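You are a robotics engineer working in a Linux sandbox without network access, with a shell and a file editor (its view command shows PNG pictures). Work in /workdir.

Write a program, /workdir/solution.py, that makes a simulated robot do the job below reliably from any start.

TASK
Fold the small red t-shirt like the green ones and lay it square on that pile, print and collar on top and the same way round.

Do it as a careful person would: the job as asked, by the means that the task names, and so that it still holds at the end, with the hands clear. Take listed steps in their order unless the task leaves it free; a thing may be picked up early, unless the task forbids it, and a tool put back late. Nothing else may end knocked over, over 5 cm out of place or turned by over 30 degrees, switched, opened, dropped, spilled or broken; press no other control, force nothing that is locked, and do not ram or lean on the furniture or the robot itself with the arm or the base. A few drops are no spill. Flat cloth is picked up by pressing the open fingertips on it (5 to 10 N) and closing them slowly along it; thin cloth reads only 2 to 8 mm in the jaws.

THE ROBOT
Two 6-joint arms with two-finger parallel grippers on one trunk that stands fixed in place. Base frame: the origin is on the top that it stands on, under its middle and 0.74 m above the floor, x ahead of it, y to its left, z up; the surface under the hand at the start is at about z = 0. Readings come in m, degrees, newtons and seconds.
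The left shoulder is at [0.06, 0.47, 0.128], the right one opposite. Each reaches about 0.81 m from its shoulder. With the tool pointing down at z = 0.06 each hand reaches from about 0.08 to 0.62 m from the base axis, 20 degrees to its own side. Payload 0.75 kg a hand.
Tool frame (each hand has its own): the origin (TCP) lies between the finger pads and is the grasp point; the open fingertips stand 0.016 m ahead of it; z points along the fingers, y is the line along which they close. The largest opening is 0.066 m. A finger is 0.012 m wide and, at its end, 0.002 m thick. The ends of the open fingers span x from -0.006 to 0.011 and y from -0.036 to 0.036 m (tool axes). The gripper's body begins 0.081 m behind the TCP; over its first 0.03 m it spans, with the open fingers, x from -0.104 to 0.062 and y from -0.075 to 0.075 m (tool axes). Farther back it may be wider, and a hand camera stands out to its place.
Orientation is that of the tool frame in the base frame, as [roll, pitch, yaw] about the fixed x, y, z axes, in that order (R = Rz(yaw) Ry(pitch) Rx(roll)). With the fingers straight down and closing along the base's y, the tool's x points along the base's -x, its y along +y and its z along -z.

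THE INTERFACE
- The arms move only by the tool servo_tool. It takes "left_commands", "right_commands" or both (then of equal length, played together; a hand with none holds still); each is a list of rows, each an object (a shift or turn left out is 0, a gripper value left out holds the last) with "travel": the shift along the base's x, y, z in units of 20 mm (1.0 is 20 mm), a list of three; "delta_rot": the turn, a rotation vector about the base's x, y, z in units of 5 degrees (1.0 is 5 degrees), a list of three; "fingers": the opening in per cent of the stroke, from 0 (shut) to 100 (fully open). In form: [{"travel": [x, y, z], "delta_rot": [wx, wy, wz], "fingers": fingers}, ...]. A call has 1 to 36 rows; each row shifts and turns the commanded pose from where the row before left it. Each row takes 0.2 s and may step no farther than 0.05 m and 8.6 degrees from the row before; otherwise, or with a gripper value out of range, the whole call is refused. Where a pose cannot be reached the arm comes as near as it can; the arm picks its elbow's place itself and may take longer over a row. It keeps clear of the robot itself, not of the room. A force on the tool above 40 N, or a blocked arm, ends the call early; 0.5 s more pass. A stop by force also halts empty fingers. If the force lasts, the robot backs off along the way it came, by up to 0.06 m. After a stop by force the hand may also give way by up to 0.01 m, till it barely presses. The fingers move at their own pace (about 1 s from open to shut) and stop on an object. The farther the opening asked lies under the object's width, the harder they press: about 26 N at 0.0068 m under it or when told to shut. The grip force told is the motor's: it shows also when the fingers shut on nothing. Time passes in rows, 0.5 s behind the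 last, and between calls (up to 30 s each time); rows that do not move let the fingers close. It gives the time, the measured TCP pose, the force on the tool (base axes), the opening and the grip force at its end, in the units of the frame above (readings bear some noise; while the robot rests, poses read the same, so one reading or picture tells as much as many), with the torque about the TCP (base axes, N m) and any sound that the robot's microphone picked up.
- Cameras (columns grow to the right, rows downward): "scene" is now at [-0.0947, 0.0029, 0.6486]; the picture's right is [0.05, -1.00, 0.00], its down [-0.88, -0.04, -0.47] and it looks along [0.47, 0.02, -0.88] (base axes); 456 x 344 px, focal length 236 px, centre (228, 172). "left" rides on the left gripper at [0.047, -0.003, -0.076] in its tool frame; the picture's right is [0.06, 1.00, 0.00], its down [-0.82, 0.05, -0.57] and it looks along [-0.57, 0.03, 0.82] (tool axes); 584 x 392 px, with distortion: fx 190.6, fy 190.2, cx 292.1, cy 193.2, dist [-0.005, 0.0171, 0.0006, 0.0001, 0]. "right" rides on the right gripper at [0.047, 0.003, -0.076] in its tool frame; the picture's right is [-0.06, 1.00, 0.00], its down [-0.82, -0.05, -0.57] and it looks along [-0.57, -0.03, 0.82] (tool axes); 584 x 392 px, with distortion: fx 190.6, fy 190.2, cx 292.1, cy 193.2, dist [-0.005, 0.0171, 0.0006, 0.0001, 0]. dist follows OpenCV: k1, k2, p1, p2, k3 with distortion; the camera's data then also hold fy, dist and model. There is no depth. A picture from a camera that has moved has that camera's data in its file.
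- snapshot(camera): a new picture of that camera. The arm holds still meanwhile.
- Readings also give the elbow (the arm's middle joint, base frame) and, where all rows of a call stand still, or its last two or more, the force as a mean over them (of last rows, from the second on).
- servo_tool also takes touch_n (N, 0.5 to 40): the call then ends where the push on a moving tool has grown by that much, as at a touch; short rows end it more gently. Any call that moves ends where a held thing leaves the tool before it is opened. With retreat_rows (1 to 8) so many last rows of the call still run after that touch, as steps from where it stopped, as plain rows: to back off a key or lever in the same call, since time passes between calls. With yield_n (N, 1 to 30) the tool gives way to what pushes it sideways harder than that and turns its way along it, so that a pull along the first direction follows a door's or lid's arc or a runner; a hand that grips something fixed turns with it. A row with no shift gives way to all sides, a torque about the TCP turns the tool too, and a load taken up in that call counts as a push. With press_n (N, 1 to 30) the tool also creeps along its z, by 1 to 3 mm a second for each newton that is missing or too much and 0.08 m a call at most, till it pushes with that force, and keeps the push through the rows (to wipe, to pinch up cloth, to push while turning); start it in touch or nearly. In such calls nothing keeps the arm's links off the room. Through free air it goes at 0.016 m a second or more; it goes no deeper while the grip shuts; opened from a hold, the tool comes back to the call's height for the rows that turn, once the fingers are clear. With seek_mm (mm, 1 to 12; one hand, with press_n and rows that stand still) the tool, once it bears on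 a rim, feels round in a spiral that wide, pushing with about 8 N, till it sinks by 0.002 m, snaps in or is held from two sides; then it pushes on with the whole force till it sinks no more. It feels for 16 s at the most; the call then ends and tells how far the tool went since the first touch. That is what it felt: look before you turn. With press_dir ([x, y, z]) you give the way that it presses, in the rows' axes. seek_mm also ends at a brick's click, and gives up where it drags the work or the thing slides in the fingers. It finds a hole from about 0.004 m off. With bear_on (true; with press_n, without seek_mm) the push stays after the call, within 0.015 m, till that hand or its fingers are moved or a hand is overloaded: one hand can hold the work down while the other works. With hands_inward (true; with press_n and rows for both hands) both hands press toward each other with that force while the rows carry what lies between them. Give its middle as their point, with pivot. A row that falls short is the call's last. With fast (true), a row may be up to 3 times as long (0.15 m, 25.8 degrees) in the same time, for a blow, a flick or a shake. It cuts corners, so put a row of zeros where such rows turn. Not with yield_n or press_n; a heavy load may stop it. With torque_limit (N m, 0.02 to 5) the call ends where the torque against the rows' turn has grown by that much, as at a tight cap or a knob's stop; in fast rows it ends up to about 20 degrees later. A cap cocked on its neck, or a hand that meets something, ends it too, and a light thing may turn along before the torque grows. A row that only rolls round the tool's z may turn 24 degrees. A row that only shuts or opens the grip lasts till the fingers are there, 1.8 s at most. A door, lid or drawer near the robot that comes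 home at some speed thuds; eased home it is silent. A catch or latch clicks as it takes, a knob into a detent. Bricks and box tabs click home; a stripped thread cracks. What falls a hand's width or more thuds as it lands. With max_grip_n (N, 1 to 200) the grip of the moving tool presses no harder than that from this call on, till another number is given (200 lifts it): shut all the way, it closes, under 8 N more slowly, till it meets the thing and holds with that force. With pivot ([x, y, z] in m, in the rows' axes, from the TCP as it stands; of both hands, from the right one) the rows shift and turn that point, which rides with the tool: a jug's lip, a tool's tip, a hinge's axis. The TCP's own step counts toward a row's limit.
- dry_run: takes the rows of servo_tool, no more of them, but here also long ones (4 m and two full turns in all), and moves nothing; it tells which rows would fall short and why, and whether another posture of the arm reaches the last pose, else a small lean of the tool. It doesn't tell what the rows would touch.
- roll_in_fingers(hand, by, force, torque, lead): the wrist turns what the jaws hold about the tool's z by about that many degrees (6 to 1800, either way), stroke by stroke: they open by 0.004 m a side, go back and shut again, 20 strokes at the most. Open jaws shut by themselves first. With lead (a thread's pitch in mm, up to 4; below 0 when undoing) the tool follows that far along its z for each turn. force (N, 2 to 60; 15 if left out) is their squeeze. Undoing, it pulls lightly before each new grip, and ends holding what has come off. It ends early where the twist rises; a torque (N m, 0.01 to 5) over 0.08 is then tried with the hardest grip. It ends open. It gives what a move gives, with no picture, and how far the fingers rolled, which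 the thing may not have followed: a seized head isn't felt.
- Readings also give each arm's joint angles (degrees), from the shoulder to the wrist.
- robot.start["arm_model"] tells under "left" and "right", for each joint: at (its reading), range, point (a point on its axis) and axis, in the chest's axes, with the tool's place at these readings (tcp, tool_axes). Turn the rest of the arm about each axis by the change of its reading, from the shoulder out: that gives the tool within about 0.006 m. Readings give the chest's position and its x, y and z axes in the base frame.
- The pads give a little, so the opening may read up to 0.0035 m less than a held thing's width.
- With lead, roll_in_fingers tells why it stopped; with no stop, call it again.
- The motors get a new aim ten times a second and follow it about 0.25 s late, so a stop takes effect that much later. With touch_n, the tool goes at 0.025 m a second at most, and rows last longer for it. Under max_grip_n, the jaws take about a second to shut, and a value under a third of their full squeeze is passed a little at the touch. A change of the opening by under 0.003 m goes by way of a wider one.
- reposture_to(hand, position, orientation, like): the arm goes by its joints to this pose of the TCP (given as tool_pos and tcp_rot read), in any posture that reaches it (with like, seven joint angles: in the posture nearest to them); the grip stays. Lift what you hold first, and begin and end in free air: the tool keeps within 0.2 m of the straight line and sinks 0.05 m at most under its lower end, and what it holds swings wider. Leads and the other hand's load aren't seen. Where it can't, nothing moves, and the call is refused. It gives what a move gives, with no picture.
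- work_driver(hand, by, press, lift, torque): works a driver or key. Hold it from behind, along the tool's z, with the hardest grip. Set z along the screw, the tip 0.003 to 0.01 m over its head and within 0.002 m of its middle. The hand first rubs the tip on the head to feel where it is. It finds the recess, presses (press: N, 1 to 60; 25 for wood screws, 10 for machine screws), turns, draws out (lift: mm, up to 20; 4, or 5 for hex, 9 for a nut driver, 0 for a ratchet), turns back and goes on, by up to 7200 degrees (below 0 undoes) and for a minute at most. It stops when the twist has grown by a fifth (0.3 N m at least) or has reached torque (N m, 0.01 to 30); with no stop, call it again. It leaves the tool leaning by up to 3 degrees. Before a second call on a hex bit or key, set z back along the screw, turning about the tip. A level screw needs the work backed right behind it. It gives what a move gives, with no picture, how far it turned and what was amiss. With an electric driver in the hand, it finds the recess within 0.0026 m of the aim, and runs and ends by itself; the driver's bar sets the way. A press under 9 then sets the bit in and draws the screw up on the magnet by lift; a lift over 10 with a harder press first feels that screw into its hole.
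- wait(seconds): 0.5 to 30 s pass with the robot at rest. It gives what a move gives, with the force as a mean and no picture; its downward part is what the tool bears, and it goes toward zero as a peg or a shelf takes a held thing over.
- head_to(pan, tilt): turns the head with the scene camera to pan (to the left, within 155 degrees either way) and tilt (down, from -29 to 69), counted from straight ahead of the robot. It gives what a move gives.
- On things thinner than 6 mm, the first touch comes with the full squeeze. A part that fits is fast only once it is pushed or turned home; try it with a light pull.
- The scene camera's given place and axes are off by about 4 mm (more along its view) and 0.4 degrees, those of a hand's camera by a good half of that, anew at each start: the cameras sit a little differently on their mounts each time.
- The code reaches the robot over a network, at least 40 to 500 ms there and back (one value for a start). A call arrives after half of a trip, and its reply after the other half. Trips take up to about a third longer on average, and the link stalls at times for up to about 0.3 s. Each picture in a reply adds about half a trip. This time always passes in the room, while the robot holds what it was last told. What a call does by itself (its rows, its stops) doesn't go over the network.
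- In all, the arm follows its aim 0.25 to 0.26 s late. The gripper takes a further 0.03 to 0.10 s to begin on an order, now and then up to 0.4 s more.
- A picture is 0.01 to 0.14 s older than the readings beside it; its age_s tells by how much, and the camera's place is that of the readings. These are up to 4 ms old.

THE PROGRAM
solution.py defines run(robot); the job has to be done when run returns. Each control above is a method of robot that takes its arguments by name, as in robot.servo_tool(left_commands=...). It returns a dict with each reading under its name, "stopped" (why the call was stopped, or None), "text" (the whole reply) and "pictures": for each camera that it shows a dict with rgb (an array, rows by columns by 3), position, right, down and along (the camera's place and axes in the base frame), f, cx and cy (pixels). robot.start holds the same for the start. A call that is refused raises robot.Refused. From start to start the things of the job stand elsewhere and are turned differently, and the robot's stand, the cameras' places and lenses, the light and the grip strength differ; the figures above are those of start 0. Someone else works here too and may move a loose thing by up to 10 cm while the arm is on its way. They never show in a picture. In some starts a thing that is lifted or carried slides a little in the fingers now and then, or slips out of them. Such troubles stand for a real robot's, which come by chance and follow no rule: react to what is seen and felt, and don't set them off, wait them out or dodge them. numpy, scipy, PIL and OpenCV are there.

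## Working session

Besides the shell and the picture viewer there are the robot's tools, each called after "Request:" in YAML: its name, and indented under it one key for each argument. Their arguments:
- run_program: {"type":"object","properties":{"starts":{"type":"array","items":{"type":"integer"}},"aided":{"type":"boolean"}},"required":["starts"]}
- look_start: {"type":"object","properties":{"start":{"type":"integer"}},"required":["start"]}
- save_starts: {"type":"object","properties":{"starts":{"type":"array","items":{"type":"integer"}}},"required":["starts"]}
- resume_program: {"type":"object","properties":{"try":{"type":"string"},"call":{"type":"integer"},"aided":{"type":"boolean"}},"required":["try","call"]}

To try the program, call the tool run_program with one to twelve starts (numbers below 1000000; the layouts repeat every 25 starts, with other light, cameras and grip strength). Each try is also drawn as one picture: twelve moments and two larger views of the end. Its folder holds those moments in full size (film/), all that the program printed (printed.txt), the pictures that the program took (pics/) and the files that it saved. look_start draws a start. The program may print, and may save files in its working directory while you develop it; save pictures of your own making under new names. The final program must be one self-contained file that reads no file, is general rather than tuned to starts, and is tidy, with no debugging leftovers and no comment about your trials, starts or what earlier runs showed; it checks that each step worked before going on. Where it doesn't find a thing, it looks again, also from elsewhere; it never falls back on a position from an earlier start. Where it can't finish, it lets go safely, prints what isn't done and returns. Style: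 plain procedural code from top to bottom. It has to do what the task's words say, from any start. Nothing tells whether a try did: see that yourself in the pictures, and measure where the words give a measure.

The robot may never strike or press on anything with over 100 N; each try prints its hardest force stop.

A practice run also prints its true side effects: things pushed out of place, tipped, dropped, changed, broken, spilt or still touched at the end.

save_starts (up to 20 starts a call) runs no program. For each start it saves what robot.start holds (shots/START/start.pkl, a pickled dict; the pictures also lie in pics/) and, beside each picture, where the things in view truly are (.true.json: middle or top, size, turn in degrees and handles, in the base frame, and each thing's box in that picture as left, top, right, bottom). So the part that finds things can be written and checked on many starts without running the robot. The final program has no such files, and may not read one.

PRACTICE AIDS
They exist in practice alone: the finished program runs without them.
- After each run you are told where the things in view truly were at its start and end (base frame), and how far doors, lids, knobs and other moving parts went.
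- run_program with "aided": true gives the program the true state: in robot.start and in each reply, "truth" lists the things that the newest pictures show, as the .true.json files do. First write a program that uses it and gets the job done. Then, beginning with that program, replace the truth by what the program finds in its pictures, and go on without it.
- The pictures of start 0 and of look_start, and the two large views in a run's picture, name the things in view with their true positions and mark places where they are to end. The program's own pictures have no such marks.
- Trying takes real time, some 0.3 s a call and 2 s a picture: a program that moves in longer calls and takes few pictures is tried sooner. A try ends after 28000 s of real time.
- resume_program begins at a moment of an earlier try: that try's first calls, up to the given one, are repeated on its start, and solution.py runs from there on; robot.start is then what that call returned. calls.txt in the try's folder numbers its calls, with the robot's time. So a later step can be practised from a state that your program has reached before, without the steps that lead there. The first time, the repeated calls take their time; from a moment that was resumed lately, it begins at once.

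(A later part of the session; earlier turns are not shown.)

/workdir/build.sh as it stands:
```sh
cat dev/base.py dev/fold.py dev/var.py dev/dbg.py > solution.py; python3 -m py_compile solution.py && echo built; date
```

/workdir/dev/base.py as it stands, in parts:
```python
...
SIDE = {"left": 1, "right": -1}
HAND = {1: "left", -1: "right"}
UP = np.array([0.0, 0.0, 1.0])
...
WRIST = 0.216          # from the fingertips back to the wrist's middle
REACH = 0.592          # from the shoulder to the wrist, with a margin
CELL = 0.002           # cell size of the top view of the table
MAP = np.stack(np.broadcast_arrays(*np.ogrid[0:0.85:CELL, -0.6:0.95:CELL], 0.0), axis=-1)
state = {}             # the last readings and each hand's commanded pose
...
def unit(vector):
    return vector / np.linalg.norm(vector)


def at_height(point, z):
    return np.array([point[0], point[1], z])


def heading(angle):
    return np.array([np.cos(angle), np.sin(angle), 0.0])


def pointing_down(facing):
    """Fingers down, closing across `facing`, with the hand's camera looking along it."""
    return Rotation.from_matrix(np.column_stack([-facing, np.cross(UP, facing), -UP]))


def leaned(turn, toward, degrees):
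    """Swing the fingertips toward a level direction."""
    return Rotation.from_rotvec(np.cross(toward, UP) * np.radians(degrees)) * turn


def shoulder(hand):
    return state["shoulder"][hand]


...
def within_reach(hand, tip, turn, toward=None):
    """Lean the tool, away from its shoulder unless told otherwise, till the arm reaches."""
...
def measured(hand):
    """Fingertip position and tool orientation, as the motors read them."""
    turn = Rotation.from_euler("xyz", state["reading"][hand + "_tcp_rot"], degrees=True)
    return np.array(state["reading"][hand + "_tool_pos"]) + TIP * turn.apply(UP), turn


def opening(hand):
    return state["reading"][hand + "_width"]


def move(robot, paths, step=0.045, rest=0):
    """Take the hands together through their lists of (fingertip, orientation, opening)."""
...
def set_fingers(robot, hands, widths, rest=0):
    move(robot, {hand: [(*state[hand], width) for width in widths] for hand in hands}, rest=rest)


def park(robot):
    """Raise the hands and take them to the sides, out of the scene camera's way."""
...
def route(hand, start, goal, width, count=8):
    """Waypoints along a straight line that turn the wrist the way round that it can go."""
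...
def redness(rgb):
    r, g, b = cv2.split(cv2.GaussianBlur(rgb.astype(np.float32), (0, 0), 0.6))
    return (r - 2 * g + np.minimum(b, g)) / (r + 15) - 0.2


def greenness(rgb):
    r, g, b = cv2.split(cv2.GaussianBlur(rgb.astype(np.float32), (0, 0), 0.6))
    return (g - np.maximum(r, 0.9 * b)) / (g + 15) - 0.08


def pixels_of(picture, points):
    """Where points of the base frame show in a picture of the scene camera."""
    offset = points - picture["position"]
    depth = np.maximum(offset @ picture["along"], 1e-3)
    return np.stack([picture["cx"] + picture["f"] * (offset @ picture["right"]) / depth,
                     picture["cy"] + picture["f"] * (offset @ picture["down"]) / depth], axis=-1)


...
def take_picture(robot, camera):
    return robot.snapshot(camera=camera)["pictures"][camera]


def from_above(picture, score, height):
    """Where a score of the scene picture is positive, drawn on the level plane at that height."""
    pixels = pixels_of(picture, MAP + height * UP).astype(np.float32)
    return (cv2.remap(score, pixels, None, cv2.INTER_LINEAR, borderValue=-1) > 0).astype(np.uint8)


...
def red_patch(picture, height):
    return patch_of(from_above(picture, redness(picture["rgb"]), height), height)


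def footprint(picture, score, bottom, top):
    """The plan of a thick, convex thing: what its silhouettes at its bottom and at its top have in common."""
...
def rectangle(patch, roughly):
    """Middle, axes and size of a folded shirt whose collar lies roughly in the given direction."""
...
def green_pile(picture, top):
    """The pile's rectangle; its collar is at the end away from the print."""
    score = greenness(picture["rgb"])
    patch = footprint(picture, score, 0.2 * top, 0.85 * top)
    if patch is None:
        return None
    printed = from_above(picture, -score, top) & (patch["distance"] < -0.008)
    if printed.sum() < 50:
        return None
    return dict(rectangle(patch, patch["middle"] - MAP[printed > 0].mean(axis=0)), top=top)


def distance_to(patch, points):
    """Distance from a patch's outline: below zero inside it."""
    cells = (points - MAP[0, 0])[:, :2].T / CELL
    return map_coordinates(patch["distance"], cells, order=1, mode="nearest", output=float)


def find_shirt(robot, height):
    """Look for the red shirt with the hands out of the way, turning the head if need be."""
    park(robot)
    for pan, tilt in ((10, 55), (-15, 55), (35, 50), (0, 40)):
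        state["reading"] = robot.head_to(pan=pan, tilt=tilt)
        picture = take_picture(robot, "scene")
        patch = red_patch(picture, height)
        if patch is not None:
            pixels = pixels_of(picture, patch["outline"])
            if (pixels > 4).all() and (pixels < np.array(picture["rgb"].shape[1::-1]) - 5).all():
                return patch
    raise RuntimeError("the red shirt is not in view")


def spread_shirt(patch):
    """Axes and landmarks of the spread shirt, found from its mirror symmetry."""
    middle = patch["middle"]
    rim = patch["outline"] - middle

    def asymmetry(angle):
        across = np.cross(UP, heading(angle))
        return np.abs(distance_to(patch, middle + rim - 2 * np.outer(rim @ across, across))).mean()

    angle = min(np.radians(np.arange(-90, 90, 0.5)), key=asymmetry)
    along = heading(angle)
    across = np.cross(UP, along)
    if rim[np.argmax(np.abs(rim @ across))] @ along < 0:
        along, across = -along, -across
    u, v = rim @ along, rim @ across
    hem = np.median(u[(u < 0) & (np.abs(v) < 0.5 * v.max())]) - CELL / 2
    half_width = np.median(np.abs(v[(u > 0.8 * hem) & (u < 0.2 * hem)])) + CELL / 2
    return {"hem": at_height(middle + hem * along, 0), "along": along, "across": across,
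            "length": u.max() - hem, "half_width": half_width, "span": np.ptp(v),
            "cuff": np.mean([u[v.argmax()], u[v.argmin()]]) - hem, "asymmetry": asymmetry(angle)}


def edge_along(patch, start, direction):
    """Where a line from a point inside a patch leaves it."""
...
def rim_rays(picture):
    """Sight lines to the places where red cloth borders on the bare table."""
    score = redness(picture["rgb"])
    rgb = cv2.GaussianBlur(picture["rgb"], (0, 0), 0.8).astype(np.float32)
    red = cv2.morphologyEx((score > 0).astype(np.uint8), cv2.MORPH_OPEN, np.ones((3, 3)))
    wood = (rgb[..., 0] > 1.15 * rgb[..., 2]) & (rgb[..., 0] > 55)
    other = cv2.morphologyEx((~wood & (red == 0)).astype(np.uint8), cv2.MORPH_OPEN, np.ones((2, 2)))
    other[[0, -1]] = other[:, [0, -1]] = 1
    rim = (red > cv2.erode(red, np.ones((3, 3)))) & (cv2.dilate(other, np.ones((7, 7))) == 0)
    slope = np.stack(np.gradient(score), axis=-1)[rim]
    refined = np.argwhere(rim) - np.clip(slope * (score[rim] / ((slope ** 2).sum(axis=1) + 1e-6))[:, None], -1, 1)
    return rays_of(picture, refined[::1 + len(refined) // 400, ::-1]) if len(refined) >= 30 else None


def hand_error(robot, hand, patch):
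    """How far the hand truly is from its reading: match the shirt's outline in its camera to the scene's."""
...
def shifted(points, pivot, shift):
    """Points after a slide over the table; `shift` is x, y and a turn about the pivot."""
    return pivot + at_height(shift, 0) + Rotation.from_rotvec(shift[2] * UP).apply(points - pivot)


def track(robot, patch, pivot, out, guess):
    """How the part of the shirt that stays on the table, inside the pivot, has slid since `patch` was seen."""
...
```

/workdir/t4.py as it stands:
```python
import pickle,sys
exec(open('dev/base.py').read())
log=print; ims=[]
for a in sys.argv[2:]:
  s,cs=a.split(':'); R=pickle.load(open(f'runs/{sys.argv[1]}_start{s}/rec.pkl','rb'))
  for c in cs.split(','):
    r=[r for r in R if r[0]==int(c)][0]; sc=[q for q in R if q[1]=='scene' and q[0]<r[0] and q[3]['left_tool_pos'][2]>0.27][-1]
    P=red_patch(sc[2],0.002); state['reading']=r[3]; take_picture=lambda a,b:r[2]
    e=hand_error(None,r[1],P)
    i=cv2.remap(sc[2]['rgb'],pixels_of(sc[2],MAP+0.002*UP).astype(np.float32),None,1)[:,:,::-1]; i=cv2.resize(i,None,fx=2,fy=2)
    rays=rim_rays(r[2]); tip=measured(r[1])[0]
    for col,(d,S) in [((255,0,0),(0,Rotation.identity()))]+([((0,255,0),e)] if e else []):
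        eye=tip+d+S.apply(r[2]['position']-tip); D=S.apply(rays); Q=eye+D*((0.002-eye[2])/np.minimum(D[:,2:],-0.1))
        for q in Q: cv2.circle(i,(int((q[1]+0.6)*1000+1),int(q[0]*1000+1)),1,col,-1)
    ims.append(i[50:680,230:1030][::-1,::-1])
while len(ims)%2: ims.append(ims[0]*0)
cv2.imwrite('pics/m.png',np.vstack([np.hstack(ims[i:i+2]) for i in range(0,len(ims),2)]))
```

View /workdir/pics/m.png

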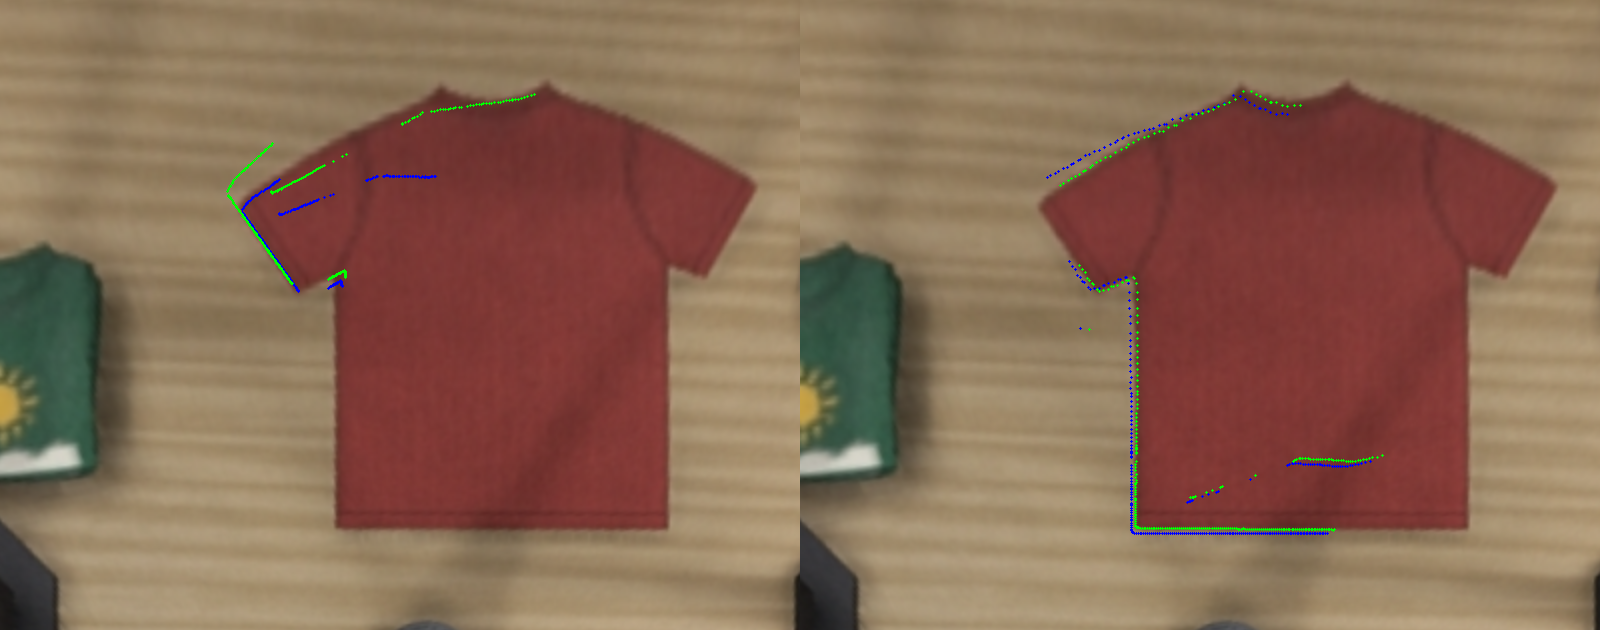

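```bash
cd /workdir; python3 - <<'E'
s=open('dev/base.py').read()
s=s.replace('''    rgb = cv2.GaussianBlur(picture["rgb"], (0, 0), 0.8).astype(np.float32)
''','').replace('''    wood = (rgb[..., 0] > 1.15 * rgb[..., 2]) & (rgb[..., 0] > 55)
''','''    wood = woodiness(picture["rgb"]) > 0
''')
s=s.replace('''def pixels_of(''','''def woodiness(rgb):
    r, g, b = cv2.split(cv2.GaussianBlur(rgb.astype(np.float32), (0, 0), 0.8))
    warm = np.minimum(r - 1.15 * b, r - g)
    return np.minimum(warm, g - 0.5 * np.percentile(np.append(g[warm > 8], 100), 80)).astype(np.float32)


def pixels_of(''')
s=s.replace("(g + 15) - 0.08","(g + 15) - 0.01").replace("0.9 * b))","1.08 * b))")
i=s.index('def find_shirt'); j=s.index('def spread_shirt')
s=s[:i]+'''def search(robot, what, finder):
    """Look for a thing with the hands out of the way, turning the head till all of it shows."""
    if any(state[hand][0][2] < 0.29 for hand in SIDE):
        park(robot)
    for pan, tilt in ((12, 55), (-15, 55), (38, 50), (5, 40)):
        if np.abs(np.subtract(state["reading"]["head pan, tilt"], (pan, tilt))).max() > 2:
            state["reading"] = robot.head_to(pan=pan, tilt=tilt)
        state["scene"] = picture = take_picture(robot, "scene")
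        found = finder(picture)
        if found is not None:
            pixels = pixels_of(picture, found["outline"] + found["height"] * UP)
            if (pixels > 6).all() and (pixels < np.array(picture["rgb"].shape[1::-1]) - 7).all():
                return found
    raise RuntimeError(what + " is not in view")


def find_shirt(robot, height):
    return search(robot, "the red shirt", lambda picture: red_patch(picture, height))


'''+s[j:]
s=s.replace('''    return dict(rectangle(patch, patch["middle"] - MAP[printed > 0].mean(axis=0)), top=top)''','''    return dict(patch, **rectangle(patch, patch["middle"] - MAP[printed > 0].mean(axis=0)), top=top)''')
s=s.replace('''    return {"hem": at_height''','''    return {**patch, "hem": at_height''')
s=s.replace("REACH = 0.592 ","REACH = 0.585 ")
open('dev/base.py','w').write(s)
E
python3 t4.py 005 2:12,17,18,39,40,59,60 0:5,6,27,28; python3 t2.py
cat > dev/fold.py <<'E'


# ---------------------------------------------------------------- handling the cloth

def bearing(vector):
    return np.arctan2(vector[1], vector[0])


def angle_between(first, second):
    return np.arctan2(np.cross(first, second)[2], first @ second)


def outward_of(hand, point):
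    return unit(at_height(point - shoulder(hand), 0))


def travel(robot, goals, width):
    """Take the hands through free air to poses over the cloth."""
    paths = {}
    for hand, (tip, turn) in goals.items():
        paths[hand] = route(hand, state[hand], (at_height(tip, max(tip[2], 0.13)), turn), width)
        paths[hand].append((tip, within_reach(hand, tip, turn), None))
    if not move(robot, paths):
        raise RuntimeError("the way to the shirt is blocked")


def press(robot, goals, force):
    """Set the fingertips on the cloth; the arms are soft, so a command below it presses."""
    move(robot, {hand: [(tip - 0.002 * UP, turn, None)] for hand, (tip, turn) in goals.items()}, step=0.012)
    for _ in range(4):
        missing = {hand: force - state["reading"][hand + "_contact_force"][2] for hand in goals}
        if max(missing.values()) < 0.25 * force and min(missing.values()) > -4:
            break
        move(robot, {hand: [(state[hand][0] - missing[hand] / 1300 * UP, state[hand][1], None)] for hand in goals})


def slide(robot, spots, pivot, shift):
    """Slide and turn the shirt on the table, with fingertips pressed on it at the given spots."""
    count = 2 + int((np.linalg.norm(shift[:2]) + 0.22 * abs(shift[2])) / 0.025)
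    paths = {}
    for hand, spot in spots.items():
        facing = bearing(outward_of(hand, pivot)) - shift[2] / 2
        paths[hand] = []
        for t in np.linspace(0, 1, count + 1):
            point = shifted(spot + 0.005 * min(1, 3 * t) * unit(spot - pivot), pivot, t * shift)
            turn = leaned(pointing_down(heading(facing + t * shift[2])), outward_of(hand, point), 15)
            paths[hand].append((point, within_reach(hand, point + 0.02 * outward_of(hand, point), turn)))
    travel(robot, {hand: (path[0][0] + 0.035 * UP, path[0][1]) for hand, path in paths.items()}, 0.008)
    press(robot, {hand: path[0] for hand, path in paths.items()}, 5)
    for hand, path in paths.items():
        paths[hand] = [(at_height(point, state[hand][0][2]), turn, None) for point, turn in path[1:]]
    move(robot, paths)
    take_picture(robot, "scene")
    move(robot, {hand: [(at_height(state[hand][0], 0.04), state[hand][1], None)] for hand in spots}, step=0.025)


def turn_sideways(robot, shirt):
    """Slide the spread shirt to lie across the table where there is room, so that each arm has one end of it."""
    picture = state["scene"]
    free = from_above(picture, np.maximum(woodiness(picture["rgb"]), 100 * redness(picture["rgb"])), 0)
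    room = {"distance": CELL * cv2.distanceTransform(cv2.morphologyEx(free, cv2.MORPH_CLOSE, np.ones((9, 9))), cv2.DIST_L2, 5)}
    best = None
    for side in (1, -1):
        for offset in np.arange(0.05, 0.125, 0.01):
            shift = at_height(np.array([0.35, side * offset, 0]) - shirt["middle"],
                              angle_between(shirt["along"], heading(side * np.pi / 2)))
            gap = min(distance_to(room, shifted(shirt["outline"], shirt["middle"], t * shift)).min() for t in (0.4, 0.7, 1))
            cost = -10 * min(gap, 0.03) + 0.3 * np.linalg.norm(shift[:2]) + 0.05 * abs(shift[2]) + abs(offset - 0.08)
            if best is None or cost < best[0]:
                best = (cost, side, shift, gap)
    _, side, shift, gap = best
    log("sideways", side, shift.round(3), round(gap, 3))
    along, out = shirt["along"], side * shirt["across"]
    a, b = [((0.31, 0.2), (0.035, -0.135)), ((0.39, 0.06), (0.035, -0.06)), ((0.36, 0.13), (0.035, -0.135))][P["spots"]]
    spots = {HAND[side]: shirt["hem"] + a[0] * along + a[1] * out, HAND[-side]: shirt["hem"] + b[0] * along + b[1] * out}
    slide(robot, spots, shirt["middle"], shift)


def pinch(robot, patch, edges, out, bite, spread=10, bias=0):
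    """Pinch up the shirt's edge at each hand's place. Gives the hands' errors, or None if it did not work."""
    goals, errors = {}, {}
    width = bite + 0.009
    for hand, edge in edges.items():
        tip = edge + (width / 2 - bite) * out
        facing = np.cross(UP, out) * np.sign(np.cross(UP, out) @ outward_of(hand, tip))
        turn = leaned(leaned(pointing_down(facing), facing, spread), -out, P["tilt"][0] + bias)
        goals[hand] = (tip, within_reach(hand, tip + 0.01 * outward_of(hand, tip), turn, facing))
    travel(robot, {hand: (tip + 0.065 * UP, turn) for hand, (tip, turn) in goals.items()}, width)
    for hand, (tip, turn) in goals.items():
        found = hand_error(robot, hand, patch)
        if found is None:
            return None
        errors[hand] = at_height(found[0], 0)
        goals[hand] = (tip - errors[hand], found[1].inv() * turn)
    press(robot, goals, P["force"])
    for hand in edges: take_picture(robot, hand)
    rock = P["tilt"][0] - P["tilt"][1]
    closed = move(robot, {hand: [(state[hand][0], leaned(state[hand][1], out, rock * min(1, 1.6 * t)), (1 - t) * width)
                                 for t in np.linspace(0, 1, 9)[1:]] for hand in edges}, rest=2)
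    for hand in edges: take_picture(robot, hand)
    for hand in edges:
        errors[hand][2] = 0.001 - measured(hand)[0][2]
    log("PINCH", [opening(hand) * 1000 for hand in edges])
    if not closed or min(opening(hand) for hand in edges) < 0.0013:
        set_fingers(robot, edges, [width / 2, width])
        return None
    return errors


def let_go(robot, hands, width=0.03):
    """Open about the lower finger, then draw the fingers out along themselves."""
    paths = {}
    for hand in hands:
        tip, turn = state[hand]
        raised = tip + abs(turn.apply([0, 1, 0])[2]) * width / 2 * UP
        paths[hand] = [(tip + t * (raised - tip), turn, t * width) for t in (0.4, 0.8, 1, 1)]
        for back in (0.015, 0.035, 0.06):
            point = raised - back * turn.apply(UP)
            paths[hand].append((point, within_reach(hand, point, turn), None))
    move(robot, paths)


def fold_over(robot, patch, edges, crease, out, bite, height, spread=10, bias=0):
    """Pinch an edge, carry it in an arc over the crease, set it down and let go."""
    errors = pinch(robot, patch, edges, out, bite, spread, bias)
    if errors is None:
        return False
    shift = track(robot, patch, crease, out, at_height(0.008 * out, 0))
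    log("nominal", [round((edge - crease) @ out - bite, 3) for edge in edges.values()])
    crease, out = shifted(crease, crease, shift), Rotation.from_rotvec(shift[2] * UP).apply(out)
    paths = {}
    for hand in edges:
        tip, turn = measured(hand)[0] + errors[hand], state[hand][1]
        radius = (tip - crease) @ out
        log("radius", round(radius, 3))
        foot = at_height(tip - radius * out, 0) - errors[hand]
        paths[hand] = []
        for t in np.linspace(0, 1, 15)[1:]:
            point = foot + radius * np.cos(t * np.pi) * out + np.hypot(height * min(1, 2 * t), P["arc"] * radius * np.sin(t * np.pi)) * UP
            paths[hand].append((point, within_reach(hand, point, leaned(turn, out, t * P["lay"])), None))
    held = move(robot, paths)
    log("HELD", held, [opening(hand) * 1000 for hand in edges])
    take_picture(robot, "scene")
    for hand in edges: take_picture(robot, hand)
    let_go(robot, edges)
    return True


def follow(robot, shirt, crease, out, guess=np.zeros(3)):
    """The shirt's axes, brought up to date from the part of it that is still spread."""
    shift = track(robot, shirt, crease, out, guess)
    spin = Rotation.from_rotvec(shift[2] * UP)
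    return dict(shirt, hem=shifted(shirt["hem"], crease, shift), along=spin.apply(shirt["along"]), across=spin.apply(shirt["across"]))


def fold_side(robot, patch, shirt, side, width, bias):
    """Fold one side in, with one hand at the cuff and the other at the hem's corner."""
    along, out = shirt["along"], side * shirt["across"]
    collar_side = 1 if along[1] > 0 else -1
    edges = {HAND[collar_side]: edge_along(patch, shirt["hem"] + (shirt["cuff"] - 0.02) * along, out),
             HAND[-collar_side]: edge_along(patch, shirt["hem"] + 0.022 * along, out)}
    return fold_over(robot, patch, edges, shirt["hem"] + 0.2 * along + width / 2 * out, out, P["bite"], 0.016, bias=bias)


def fold_hem(robot, patch, strip, bias):
    along, across = strip["along"], strip["across"]
    edges = {hand: edge_along(patch, strip["middle"] + 0.3 * strip["width"] * side * across, -along) for hand, side in SIDE.items()}
    return fold_over(robot, patch, edges, strip["middle"] - 0.003 * along, -along, P["bite"] + 0.006, 0.026, 32, bias)


def transfer(robot, pack, pile):
    """Pinch the folded shirt's edge, turn it over like a page and draw it onto the pile."""
    mode = P["edge"]
    out = {"collar": pack["along"], "fold": -pack["along"], "left": pack["across"], "right": -pack["across"]}[mode]
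    ahead = {"collar": pile["along"], "fold": -pile["along"], "left": -pile["across"], "right": pile["across"]}[mode]
    size = pack["length"] if mode in ("collar", "fold") else pack["width"]
    bite = 0.05 if mode == "collar" else 0.04
    edge = edge_along(pack, pack["middle"], out)
    errors = pinch(robot, pack, {"left": edge}, out, bite, 0, 2)
    if errors is None:
        return False
    hang = (edge - pack["middle"]) @ out + size / 2 - bite
    tip, turn = measured("left")[0], state["left"][1]
    facing = unit(at_height(turn.apply([-1, 0, 0]), 0))
    upright = pointing_down(facing)
    path = []
    for t in np.linspace(0, 1, 11)[1:]:
        point = tip - hang * (1 - np.cos(t * np.pi / 2)) * 0.9 * out + (hang + 0.02) * np.sin(t * np.pi / 2) * UP
        path.append((point, within_reach("left", point, upright), None))
    move(robot, {"left": path})
    take_picture(robot, "scene"); take_picture(robot, "left"); watch(robot)
    spin = angle_between(-out, ahead)
    final = Rotation.from_rotvec(spin * UP) * upright
    entry = pile["middle"] - size / 2 * ahead
    start = entry - 0.035 * ahead + (hang + pile["top"] + 0.025) * UP
    high = (at_height(state["left"][0], start[2]), upright)
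    move(robot, {"left": route("left", state["left"], high, None, 2) + route("left", high, (start, final), None, 12)})
    take_picture(robot, "scene"); take_picture(robot, "left"); watch(robot)
    path = []
    for t in np.linspace(0, 1, 13):
        bulge = 0.015 * np.sin(t * np.pi)
        point = entry + (t * (hang + 0.035) - 0.035 + bulge) * ahead + (pile["top"] + 0.022 + (1 - t) * (hang - 0.03) + bulge) * UP
        path.append((point, leaned(final, -ahead, (10 if mode == "fold" else 30) * t), None))
    move(robot, {"left": path[:7]})
    take_picture(robot, "scene"); watch(robot)
    move(robot, {"left": path[7:]})
    take_picture(robot, "scene"); take_picture(robot, "left"); watch(robot)
    let_go(robot, ["left"], 0.04)
    return True


def run(robot):
    state["reading"] = robot.start
    state["shoulder"] = {hand: np.add(robot.start["chest position"], robot.start["arm_model"][hand]["point"][1])
                         for hand in SIDE}
    for hand in SIDE:
        state[hand] = measured(hand)
    variant(robot)
    turn_sideways(robot, spread_shirt(find_shirt(robot, 0.002)))
    patch = find_shirt(robot, 0.002)
    shirt = flat = spread_shirt(patch)
    brief("flat", flat)
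    side = 1 if flat["across"][0] > 0 else -1
    first_out = side * flat["across"]
    for side in (side, -side):
        for bias in (0, 3, -3):
            done = fold_side(robot, patch, shirt, side, 0.188, bias)
            patch = find_shirt(robot, 0.003)
            if not done or side * flat["across"] @ first_out > 0:
                shirt = follow(robot, flat, flat["middle"] + 0.06 * first_out, first_out)
            if done: break
        else: return
    strip = rectangle(patch, shirt["along"])
    brief("strip", strip)
    collar_side = 1 if strip["along"][1] > 0 else -1
    spots = {HAND[end * collar_side]: strip["middle"] + end * (strip["length"] / 2 - 0.035) * strip["along"] for end in (1, -1)}
    slide(robot, spots, strip["middle"], at_height(np.array([0.35, 0.04, 0]) - strip["middle"], -bearing(strip["along"])))
    for bias in (0, 3, -3):
        patch = find_shirt(robot, 0.005)
        strip = rectangle(patch, heading(0))
        brief("strip", strip)
        if fold_hem(robot, patch, strip, bias): break
    else: return
    for attempt in range(2):
        pile = search(robot, "the green pile", lambda picture: green_pile(picture, 0.042))
        pack = search(robot, "the red shirt", lambda picture: footprint(picture, redness(picture["rgb"]), 0.004, 0.016))
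        pack.update(rectangle(pack, strip["along"]))
        brief("pack", pack); brief("pile", pile)
        if transfer(robot, pack, pile): break
    pack = search(robot, "the red shirt", lambda picture: footprint(picture, redness(picture["rgb"]), 0.046, 0.058))
    pack.update(rectangle(pack, pile["along"]))
    brief("end", pack)
    inspect(robot, pack)
E
cat > dev/var.py <<'E'


P={}
def variant(robot):
    k=int(os.getcwd().split('start')[-1])%25
    P.update(bite=0.026,lay=40,force=7,arc=[0.85,0.7][k//6%2],tilt=[(7,-1),(5,1),(4,4)][k%3],spots=k//4%3,edge=['collar','fold','left','right'][k%4])
    log('variant',k,P)
def brief(n,d):
    log(n.upper(),d['middle'][:2].round(3),'ang %.1f'%np.degrees(bearing(d['along'])),{k:round(float(v),3) for k,v in d.items() if np.ndim(v)==0})
def watch(robot):
    take_picture(robot,'right') if False else None
def inspect(robot,pack):
    c=pack['middle']
    goal=(at_height(c,0.16)+0.08*pack['along'],leaned(pointing_down(pack['along']),-pack['along'],5))
    move(robot,{'left':route('left',state['left'],goal,0.066)}); take_picture(robot,'left')
    park(robot)
E
sh build.sh
```

```text
hand_error left [ 4.6  3.  -5.9] [ 0.4 -1.2 -1.1] 1.0
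hand_error left [ 5.   2.6 -6.4] [ 0.5 -1.1 -0.9] 1.0
hand_error right [ 5.6 -2.8 -1.1] [-2.   0.3 -0.5] 1.0
hand_error right [ 3.6 -0.3 -6. ] [ 0.8  0.4 -0.3] 0.99
hand_error left [ 3.6  2.9 -1.2] [ 1.1 -1.8 -0.3] 1.0
hand_error left [ 0.8  4.  -2.7] [ 6.2 -1.8 -3.5] 0.88
hand_error right [  5.2   4.9 -14.5] [-5.4  5.3  1. ] 1.0
hand_error left [ 0.1 -1.7  0.2] [-0.8 -0.4 -1.3] 0.98
hand_error right [ 9.  -8.4  0.2] [-2.6 -2.  -1. ] 0.99
hand_error right [ 4.7 -5.5 -2.5] [-2.   0.2 -0.7] 1.0
hand_error left [-2.1 -1.9 -0.6] [-1.9 -0.1 -2.8] 0.94
start0 du -0 dv 4 yaw -1.1 L 206 W 176 0.08
start1 du 0 dv 14 yaw -1.9 L 213 W 178 0.06
start10 du 1 dv 3 yaw -1.3 L 210 W 177 0.07
start11 du 1 dv 17 yaw -1.3 L 210 W 181 0.06
start2 du -5 dv 6 yaw -0.7 L 211 W 177 0.06
start3 du -4 dv 1 yaw -0.8 L 215 W 180 0.05
start5 du -6 dv -1 yaw -1.2 L 207 W 175 0.06
start7 du 2 dv 5 yaw -1.8 L 209 W 177 0.05
start9 du -3 dv 7 yaw 0.1 L 208 W 173 0.05
[   50 28501 93596 35569 18094  4690   826   323   259   300   480  5298
 38311  2631     0     0     0]
built
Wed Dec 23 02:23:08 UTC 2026
```

```bash
cd /workdir && ls && cat build.sh && cat dev/base.py
```

```text
__pycache__
build.sh
cal.py
dev
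dump.py
mont.py
pics
rect.py
runs
rv.py
shots
solution.py
start0
t1.py
t2.py
t3.py
t4.py
tv.py
zv.py
cat dev/base.py dev/fold.py dev/var.py dev/dbg.py > solution.py; python3 -m py_compile solution.py && echo built; date
"""Fold the red t-shirt like the green ones and lay it on their pile."""
import cv2
import numpy as np
from scipy.ndimage import map_coordinates
from scipy.optimize import least_squares
from scipy.spatial.transform import Rotation

SIDE = {"left": 1, "right": -1}
HAND = {1: "left", -1: "right"}
UP = np.array([0.0, 0.0, 1.0])
TIP = 0.016            # the fingertips stand this far ahead of the TCP
WRIST = 0.216          # from the fingertips back to the wrist's middle
REACH = 0.585          # from the shoulder to the wrist, with a margin
CELL = 0.002           # cell size of the top view of the table
MAP = np.stack(np.broadcast_arrays(*np.ogrid[0:0.85:CELL, -0.6:0.95:CELL], 0.0), axis=-1)

state = {}             # the last readings and each hand's commanded pose


# ---------------------------------------------------------------- geometry

def unit(vector):
    return vector / np.linalg.norm(vector)


def at_height(point, z):
    return np.array([point[0], point[1], z])


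def heading(angle):
    return np.array([np.cos(angle), np.sin(angle), 0.0])


def pointing_down(facing):
    """Fingers down, closing across `facing`, with the hand's camera looking along it."""
    return Rotation.from_matrix(np.column_stack([-facing, np.cross(UP, facing), -UP]))


def leaned(turn, toward, degrees):
    """Swing the fingertips toward a level direction."""
    return Rotation.from_rotvec(np.cross(toward, UP) * np.radians(degrees)) * turn


def shoulder(hand):
    return state["shoulder"][hand]


def stretch(hand, tip, turn):
    return np.linalg.norm(tip - WRIST * turn.apply(UP) - shoulder(hand))


def within_reach(hand, tip, turn, toward=None):
    """Lean the tool, away from its shoulder unless told otherwise, till the arm reaches."""
    if toward is None:
        toward = unit(at_height(tip - shoulder(hand), 0))
    for degrees in range(90):
        if stretch(hand, tip, leaned(turn, toward, degrees)) <= REACH:
            return leaned(turn, toward, degrees)
    raise RuntimeError("the shirt is out of reach")


# ---------------------------------------------------------------- moving

def measured(hand):
    """Fingertip position and tool orientation, as the motors read them."""
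    turn = Rotation.from_euler("xyz", state["reading"][hand + "_tcp_rot"], degrees=True)
    return np.array(state["reading"][hand + "_tool_pos"]) + TIP * turn.apply(UP), turn


def opening(hand):
    return state["reading"][hand + "_width"]


def move(robot, paths, step=0.045, rest=0):
    """Take the hands together through their lists of (fingertip, orientation, opening)."""
    rows = {hand: [] for hand in paths}
    for goals in zip(*paths.values()):
        shifts, spins = {}, {}
        for hand, (tip, turn, _) in zip(paths, goals):
            last_tip, last_turn = state[hand]
            shifts[hand] = tip - last_tip - TIP * (turn.apply(UP) - last_turn.apply(UP))
            spins[hand] = (turn * last_turn.inv()).as_rotvec(degrees=True)
            state[hand] = (tip, turn)
        count = 1 + int(max(max(np.linalg.norm(shifts[hand]) / step, np.linalg.norm(spins[hand]) / 8.4)
                            for hand in paths))
        for hand, (_, _, width) in zip(paths, goals):
            row = {"travel": (shifts[hand] / count / 0.02).tolist(), "delta_rot": (spins[hand] / count / 5).tolist()}
            if width is not None:
                row["fingers"] = float(np.clip(100 * width / 0.066, 0, 100))
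            rows[hand] += [row] * count
    for hand in paths:
        rows[hand] += [{}] * rest
    for first in range(0, max(map(len, rows.values())), 36):
        reply = robot.servo_tool(**{hand + "_commands": rows[hand][first:first + 36] for hand in paths})
        state["reading"] = reply
        if reply["stopped"]:
            break
    arrived = not reply["stopped"] and all(np.linalg.norm(measured(hand)[0] - state[hand][0]) < 0.04 for hand in paths)
    if not arrived:
        for hand in paths:
            state[hand] = measured(hand)
    return arrived


def set_fingers(robot, hands, widths, rest=0):
    move(robot, {hand: [(*state[hand], width) for width in widths] for hand in hands}, rest=rest)


def park(robot):
    """Raise the hands and take them to the sides, out of the scene camera's way."""
    paths = {}
    for hand, side in SIDE.items():
        tip, turn = state[hand]
        above = at_height(tip, max(tip[2], 0.13))
        aside = np.array([0.38, side * 0.42, 0.30])
        paths[hand] = [(above, within_reach(hand, above, turn), None)]
        paths[hand] += route(hand, paths[hand][0], (aside, pointing_down(heading(0))), None)
    return move(robot, paths)


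def wrist_roll(hand, tip, turn):
    """The tool's turn about the vertical, counted from the arm's own direction, and its lean."""
    lean = Rotation.align_vectors([turn.apply(UP)], [-UP])[0]
    facing = (lean.inv() * turn).apply([-1, 0, 0])
    outward = tip - shoulder(hand)
    return np.arctan2(np.cross(outward, facing)[2], outward @ facing), lean.as_rotvec()


def route(hand, start, goal, width, count=8):
    """Waypoints along a straight line that turn the wrist the way round that it can go."""
    roll_a, lean_a = wrist_roll(hand, *start[:2])
    roll_b, lean_b = wrist_roll(hand, *goal[:2])
    path = []
    for t in np.linspace(0, 1, count + 1)[1:]:
        tip = start[0] + t * (goal[0] - start[0])
        outward = tip - shoulder(hand)
        facing = heading(np.arctan2(outward[1], outward[0]) + roll_a + t * (roll_b - roll_a))
        turn = Rotation.from_rotvec(lean_a + t * (lean_b - lean_a)) * pointing_down(facing)
        path.append((tip, within_reach(hand, tip, turn), width))
    return path


# ---------------------------------------------------------------- seeing

def redness(rgb):
    r, g, b = cv2.split(cv2.GaussianBlur(rgb.astype(np.float32), (0, 0), 0.6))
    return (r - 2 * g + np.minimum(b, g)) / (r + 15) - 0.2


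def greenness(rgb):
    r, g, b = cv2.split(cv2.GaussianBlur(rgb.astype(np.float32), (0, 0), 0.6))
    return (g - np.maximum(r, 1.08 * b)) / (g + 15) - 0.01


def woodiness(rgb):
    r, g, b = cv2.split(cv2.GaussianBlur(rgb.astype(np.float32), (0, 0), 0.8))
    warm = np.minimum(r - 1.15 * b, r - g)
    return np.minimum(warm, g - 0.5 * np.percentile(np.append(g[warm > 8], 100), 80)).astype(np.float32)


def pixels_of(picture, points):
    """Where points of the base frame show in a picture of the scene camera."""
    offset = points - picture["position"]
    depth = np.maximum(offset @ picture["along"], 1e-3)
    return np.stack([picture["cx"] + picture["f"] * (offset @ picture["right"]) / depth,
                     picture["cy"] + picture["f"] * (offset @ picture["down"]) / depth], axis=-1)


def rays_of(picture, pixels):
    lens = np.array([[picture["f"], 0, picture["cx"]], [0, picture.get("fy", picture["f"]), picture["cy"]], [0, 0, 1]])
    flat = cv2.undistortPoints(np.array(pixels, float).reshape(-1, 1, 2), lens,
                               np.array(picture.get("dist", np.zeros(5)), float))[:, 0]
    return flat[:, :1] * picture["right"] + flat[:, 1:] * picture["down"] + picture["along"]


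def take_picture(robot, camera):
    return robot.snapshot(camera=camera)["pictures"][camera]


def from_above(picture, score, height):
    """Where a score of the scene picture is positive, drawn on the level plane at that height."""
    pixels = pixels_of(picture, MAP + height * UP).astype(np.float32)
    return (cv2.remap(score, pixels, None, cv2.INTER_LINEAR, borderValue=-1) > 0).astype(np.uint8)


def largest_blot(mask):
    mask = cv2.morphologyEx(mask, cv2.MORPH_OPEN, np.ones((3, 3)))
    return max(cv2.findContours(mask, cv2.RETR_EXTERNAL, cv2.CHAIN_APPROX_NONE)[0], key=cv2.contourArea, default=None)


def patch_of(mask, height):
    """The largest blot of a top view: its cells, its outline and a map of distances to that outline."""
    contour = largest_blot(mask)
    if contour is None or cv2.contourArea(contour) * CELL ** 2 < 0.012:
        return None
    mask = cv2.drawContours(np.zeros_like(mask), [contour], 0, 1, -1)
    outside = cv2.distanceTransform(1 - mask, cv2.DIST_L2, 5)
    inside = cv2.distanceTransform(mask, cv2.DIST_L2, 5)
    distance = cv2.GaussianBlur(np.where(mask, 0.5 - inside, outside - 0.5) * CELL, (0, 0), 1.2)
    return {"middle": MAP[mask > 0].mean(axis=0), "outline": MAP[contour[:, 0, 1], contour[:, 0, 0]],
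            "distance": distance, "height": height}


def red_patch(picture, height):
    return patch_of(from_above(picture, redness(picture["rgb"]), height), height)


def footprint(picture, score, bottom, top):
    """The plan of a thick, convex thing: what its silhouettes at its bottom and at its top have in common."""
    common = np.ones(MAP.shape[:2], np.uint8)
    for height in (bottom, top):
        contour = largest_blot(from_above(picture, score, height))
        if contour is None:
            return None
        common &= cv2.fillConvexPoly(np.zeros_like(common), cv2.convexHull(contour), 1)
    return patch_of(common, (bottom + top) / 2)


def rectangle(patch, roughly):
    """Middle, axes and size of a folded shirt whose collar lies roughly in the given direction."""
    rim = patch["outline"] - patch["middle"]
    angles = np.arctan2(roughly[1], roughly[0]) + np.radians(np.arange(-45, 45))
    angle = min(angles, key=lambda a: np.ptp(rim @ heading(a)) * np.ptp(rim @ heading(a + np.pi / 2)))
    for _ in range(2):
        u, v = rim @ heading(angle), rim @ heading(angle + np.pi / 2)
        sides = [(np.abs(u) < 0.33 * np.ptp(u)) & (sign * v > 0) for sign in (1, -1)]
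        angle += np.mean([np.polyfit(u[side], v[side], 1)[0] for side in sides])
    along, across = heading(angle), heading(angle + np.pi / 2)
    left, right = (np.mean(rim[side] @ across) for side in sides)
    low, high = np.percentile(rim @ along, [4, 99.5])
    return {"middle": patch["middle"] + (low + high) / 2 * along + (left + right) / 2 * across,
            "along": along, "across": across, "length": high - low + CELL, "width": left - right + CELL}


def green_pile(picture, top):
    """The pile's rectangle; its collar is at the end away from the print."""
    score = greenness(picture["rgb"])
    patch = footprint(picture, score, 0.2 * top, 0.85 * top)
    if patch is None:
        return None
    printed = from_above(picture, -score, top) & (patch["distance"] < -0.008)
    if printed.sum() < 50:
        return None
    return dict(patch, **rectangle(patch, patch["middle"] - MAP[printed > 0].mean(axis=0)), top=top)


def distance_to(patch, points):
    """Distance from a patch's outline: below zero inside it."""
    cells = (points - MAP[0, 0])[:, :2].T / CELL
    return map_coordinates(patch["distance"], cells, order=1, mode="nearest", output=float)


def search(robot, what, finder):
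    """Look for a thing with the hands out of the way, turning the head till all of it shows."""
    if any(state[hand][0][2] < 0.29 for hand in SIDE):
        park(robot)
    for pan, tilt in ((12, 55), (-15, 55), (38, 50), (5, 40)):
        if np.abs(np.subtract(state["reading"]["head pan, tilt"], (pan, tilt))).max() > 2:
            state["reading"] = robot.head_to(pan=pan, tilt=tilt)
        state["scene"] = picture = take_picture(robot, "scene")
        found = finder(picture)
        if found is not None:
            pixels = pixels_of(picture, found["outline"] + found["height"] * UP)
            if (pixels > 6).all() and (pixels < np.array(picture["rgb"].shape[1::-1]) - 7).all():
                return found
    raise RuntimeError(what + " is not in view")


def find_shirt(robot, height):
    return search(robot, "the red shirt", lambda picture: red_patch(picture, height))


def spread_shirt(patch):
    """Axes and landmarks of the spread shirt, found from its mirror symmetry."""
    middle = patch["middle"]
    rim = patch["outline"] - middle

    def asymmetry(angle):
        across = np.cross(UP, heading(angle))
        return np.abs(distance_to(patch, middle + rim - 2 * np.outer(rim @ across, across))).mean()

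    angle = min(np.radians(np.arange(-90, 90, 0.5)), key=asymmetry)
    along = heading(angle)
    across = np.cross(UP, along)
    if rim[np.argmax(np.abs(rim @ across))] @ along < 0:
        along, across = -along, -across
    u, v = rim @ along, rim @ across
    hem = np.median(u[(u < 0) & (np.abs(v) < 0.5 * v.max())]) - CELL / 2
    half_width = np.median(np.abs(v[(u > 0.8 * hem) & (u < 0.2 * hem)])) + CELL / 2
    return {**patch, "hem": at_height(middle + hem * along, 0), "along": along, "across": across,
            "length": u.max() - hem, "half_width": half_width, "span": np.ptp(v),
            "cuff": np.mean([u[v.argmax()], u[v.argmin()]]) - hem, "asymmetry": asymmetry(angle)}


def edge_along(patch, start, direction):
    """Where a line from a point inside a patch leaves it."""
    line = start + np.outer(np.arange(0, 0.5, 0.001), direction)
    inside = np.flatnonzero(distance_to(patch, line) < 0)
    if len(inside) == 0:
        raise RuntimeError("the shirt does not lie as expected")
    return at_height(line[inside[-1]], 0)


def rim_rays(picture):
    """Sight lines to the places where red cloth borders on the bare table."""
    score = redness(picture["rgb"])
    red = cv2.morphologyEx((score > 0).astype(np.uint8), cv2.MORPH_OPEN, np.ones((3, 3)))
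    wood = woodiness(picture["rgb"]) > 0
    other = cv2.morphologyEx((~wood & (red == 0)).astype(np.uint8), cv2.MORPH_OPEN, np.ones((2, 2)))
    other[[0, -1]] = other[:, [0, -1]] = 1
    rim = (red > cv2.erode(red, np.ones((3, 3)))) & (cv2.dilate(other, np.ones((7, 7))) == 0)
    slope = np.stack(np.gradient(score), axis=-1)[rim]
    refined = np.argwhere(rim) - np.clip(slope * (score[rim] / ((slope ** 2).sum(axis=1) + 1e-6))[:, None], -1, 1)
    return rays_of(picture, refined[::1 + len(refined) // 400, ::-1]) if len(refined) >= 30 else None


def hand_error(robot, hand, patch):
    """How far the hand truly is from its reading: match the shirt's outline in its camera to the scene's."""
    picture = take_picture(robot, hand)
    rays = rim_rays(picture)
    if rays is None:
        return None
    tip = measured(hand)[0]

    def gaps(error):
        spin = Rotation.from_rotvec(error[3:])
        eye = tip + error[:3] + spin.apply(picture["position"] - tip)
        turned = spin.apply(rays)
        depth = (patch["height"] - eye[2]) / np.minimum(turned[:, 2], -0.1)
        return distance_to(patch, eye + turned * depth[:, None]) / (0.002 + 0.05 * depth ** 2)

    def misfit(error):
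        terms = gaps(error)
        return np.concatenate([terms / (1 + terms ** 2) ** 0.3, error[:3] / 0.004, error[3:] / 0.02])

    error = least_squares(misfit, np.zeros(6), x_scale=[0.005] * 3 + [0.03] * 3, max_nfev=30).x
    matched = np.mean(np.abs(gaps(error)) < 2)
    log("hand_error", hand, np.round(error[:3] * 1000, 1), np.round(np.degrees(error[3:]), 1), round(matched, 2))
    if matched < 0.55 or np.linalg.norm(error[:3]) > 0.028:
        return None
    return error[:3], Rotation.from_rotvec(error[3:])


def shifted(points, pivot, shift):
    """Points after a slide over the table; `shift` is x, y and a turn about the pivot."""
    return pivot + at_height(shift, 0) + Rotation.from_rotvec(shift[2] * UP).apply(points - pivot)


def track(robot, patch, pivot, out, guess):
    """How the part of the shirt that stays on the table, inside the pivot, has slid since `patch` was seen."""
    picture = take_picture(robot, "scene")
    rays = rim_rays(picture)
    if rays is None:
        return guess
    seen = picture["position"] + rays * ((patch["height"] - picture["position"][2]) / rays[:, 2:])

    def misfit(shift, scale):
        before = pivot + Rotation.from_rotvec(-shift[2] * UP).apply(seen - pivot - at_height(shift, 0))
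        terms = distance_to(patch, before) / scale
        return np.concatenate([terms / (1 + terms ** 2) ** 0.4, (shift - guess) / [0.02, 0.02, 0.05]])

    shift = guess
    seen = seen[(seen - shifted(pivot, pivot, guess)) @ Rotation.from_rotvec(guess[2] * UP).apply(out) < -0.02]
    for scale in (0.02, 0.006, 0.002):
        shift = least_squares(misfit, shift, args=(scale,), x_scale=[0.01, 0.01, 0.05], max_nfev=20).x
    log("track", np.round(guess, 3), np.round(shift, 3), len(seen), np.mean(np.abs(misfit(shift, 0.002)) < 1).round(2))
    return shift
```

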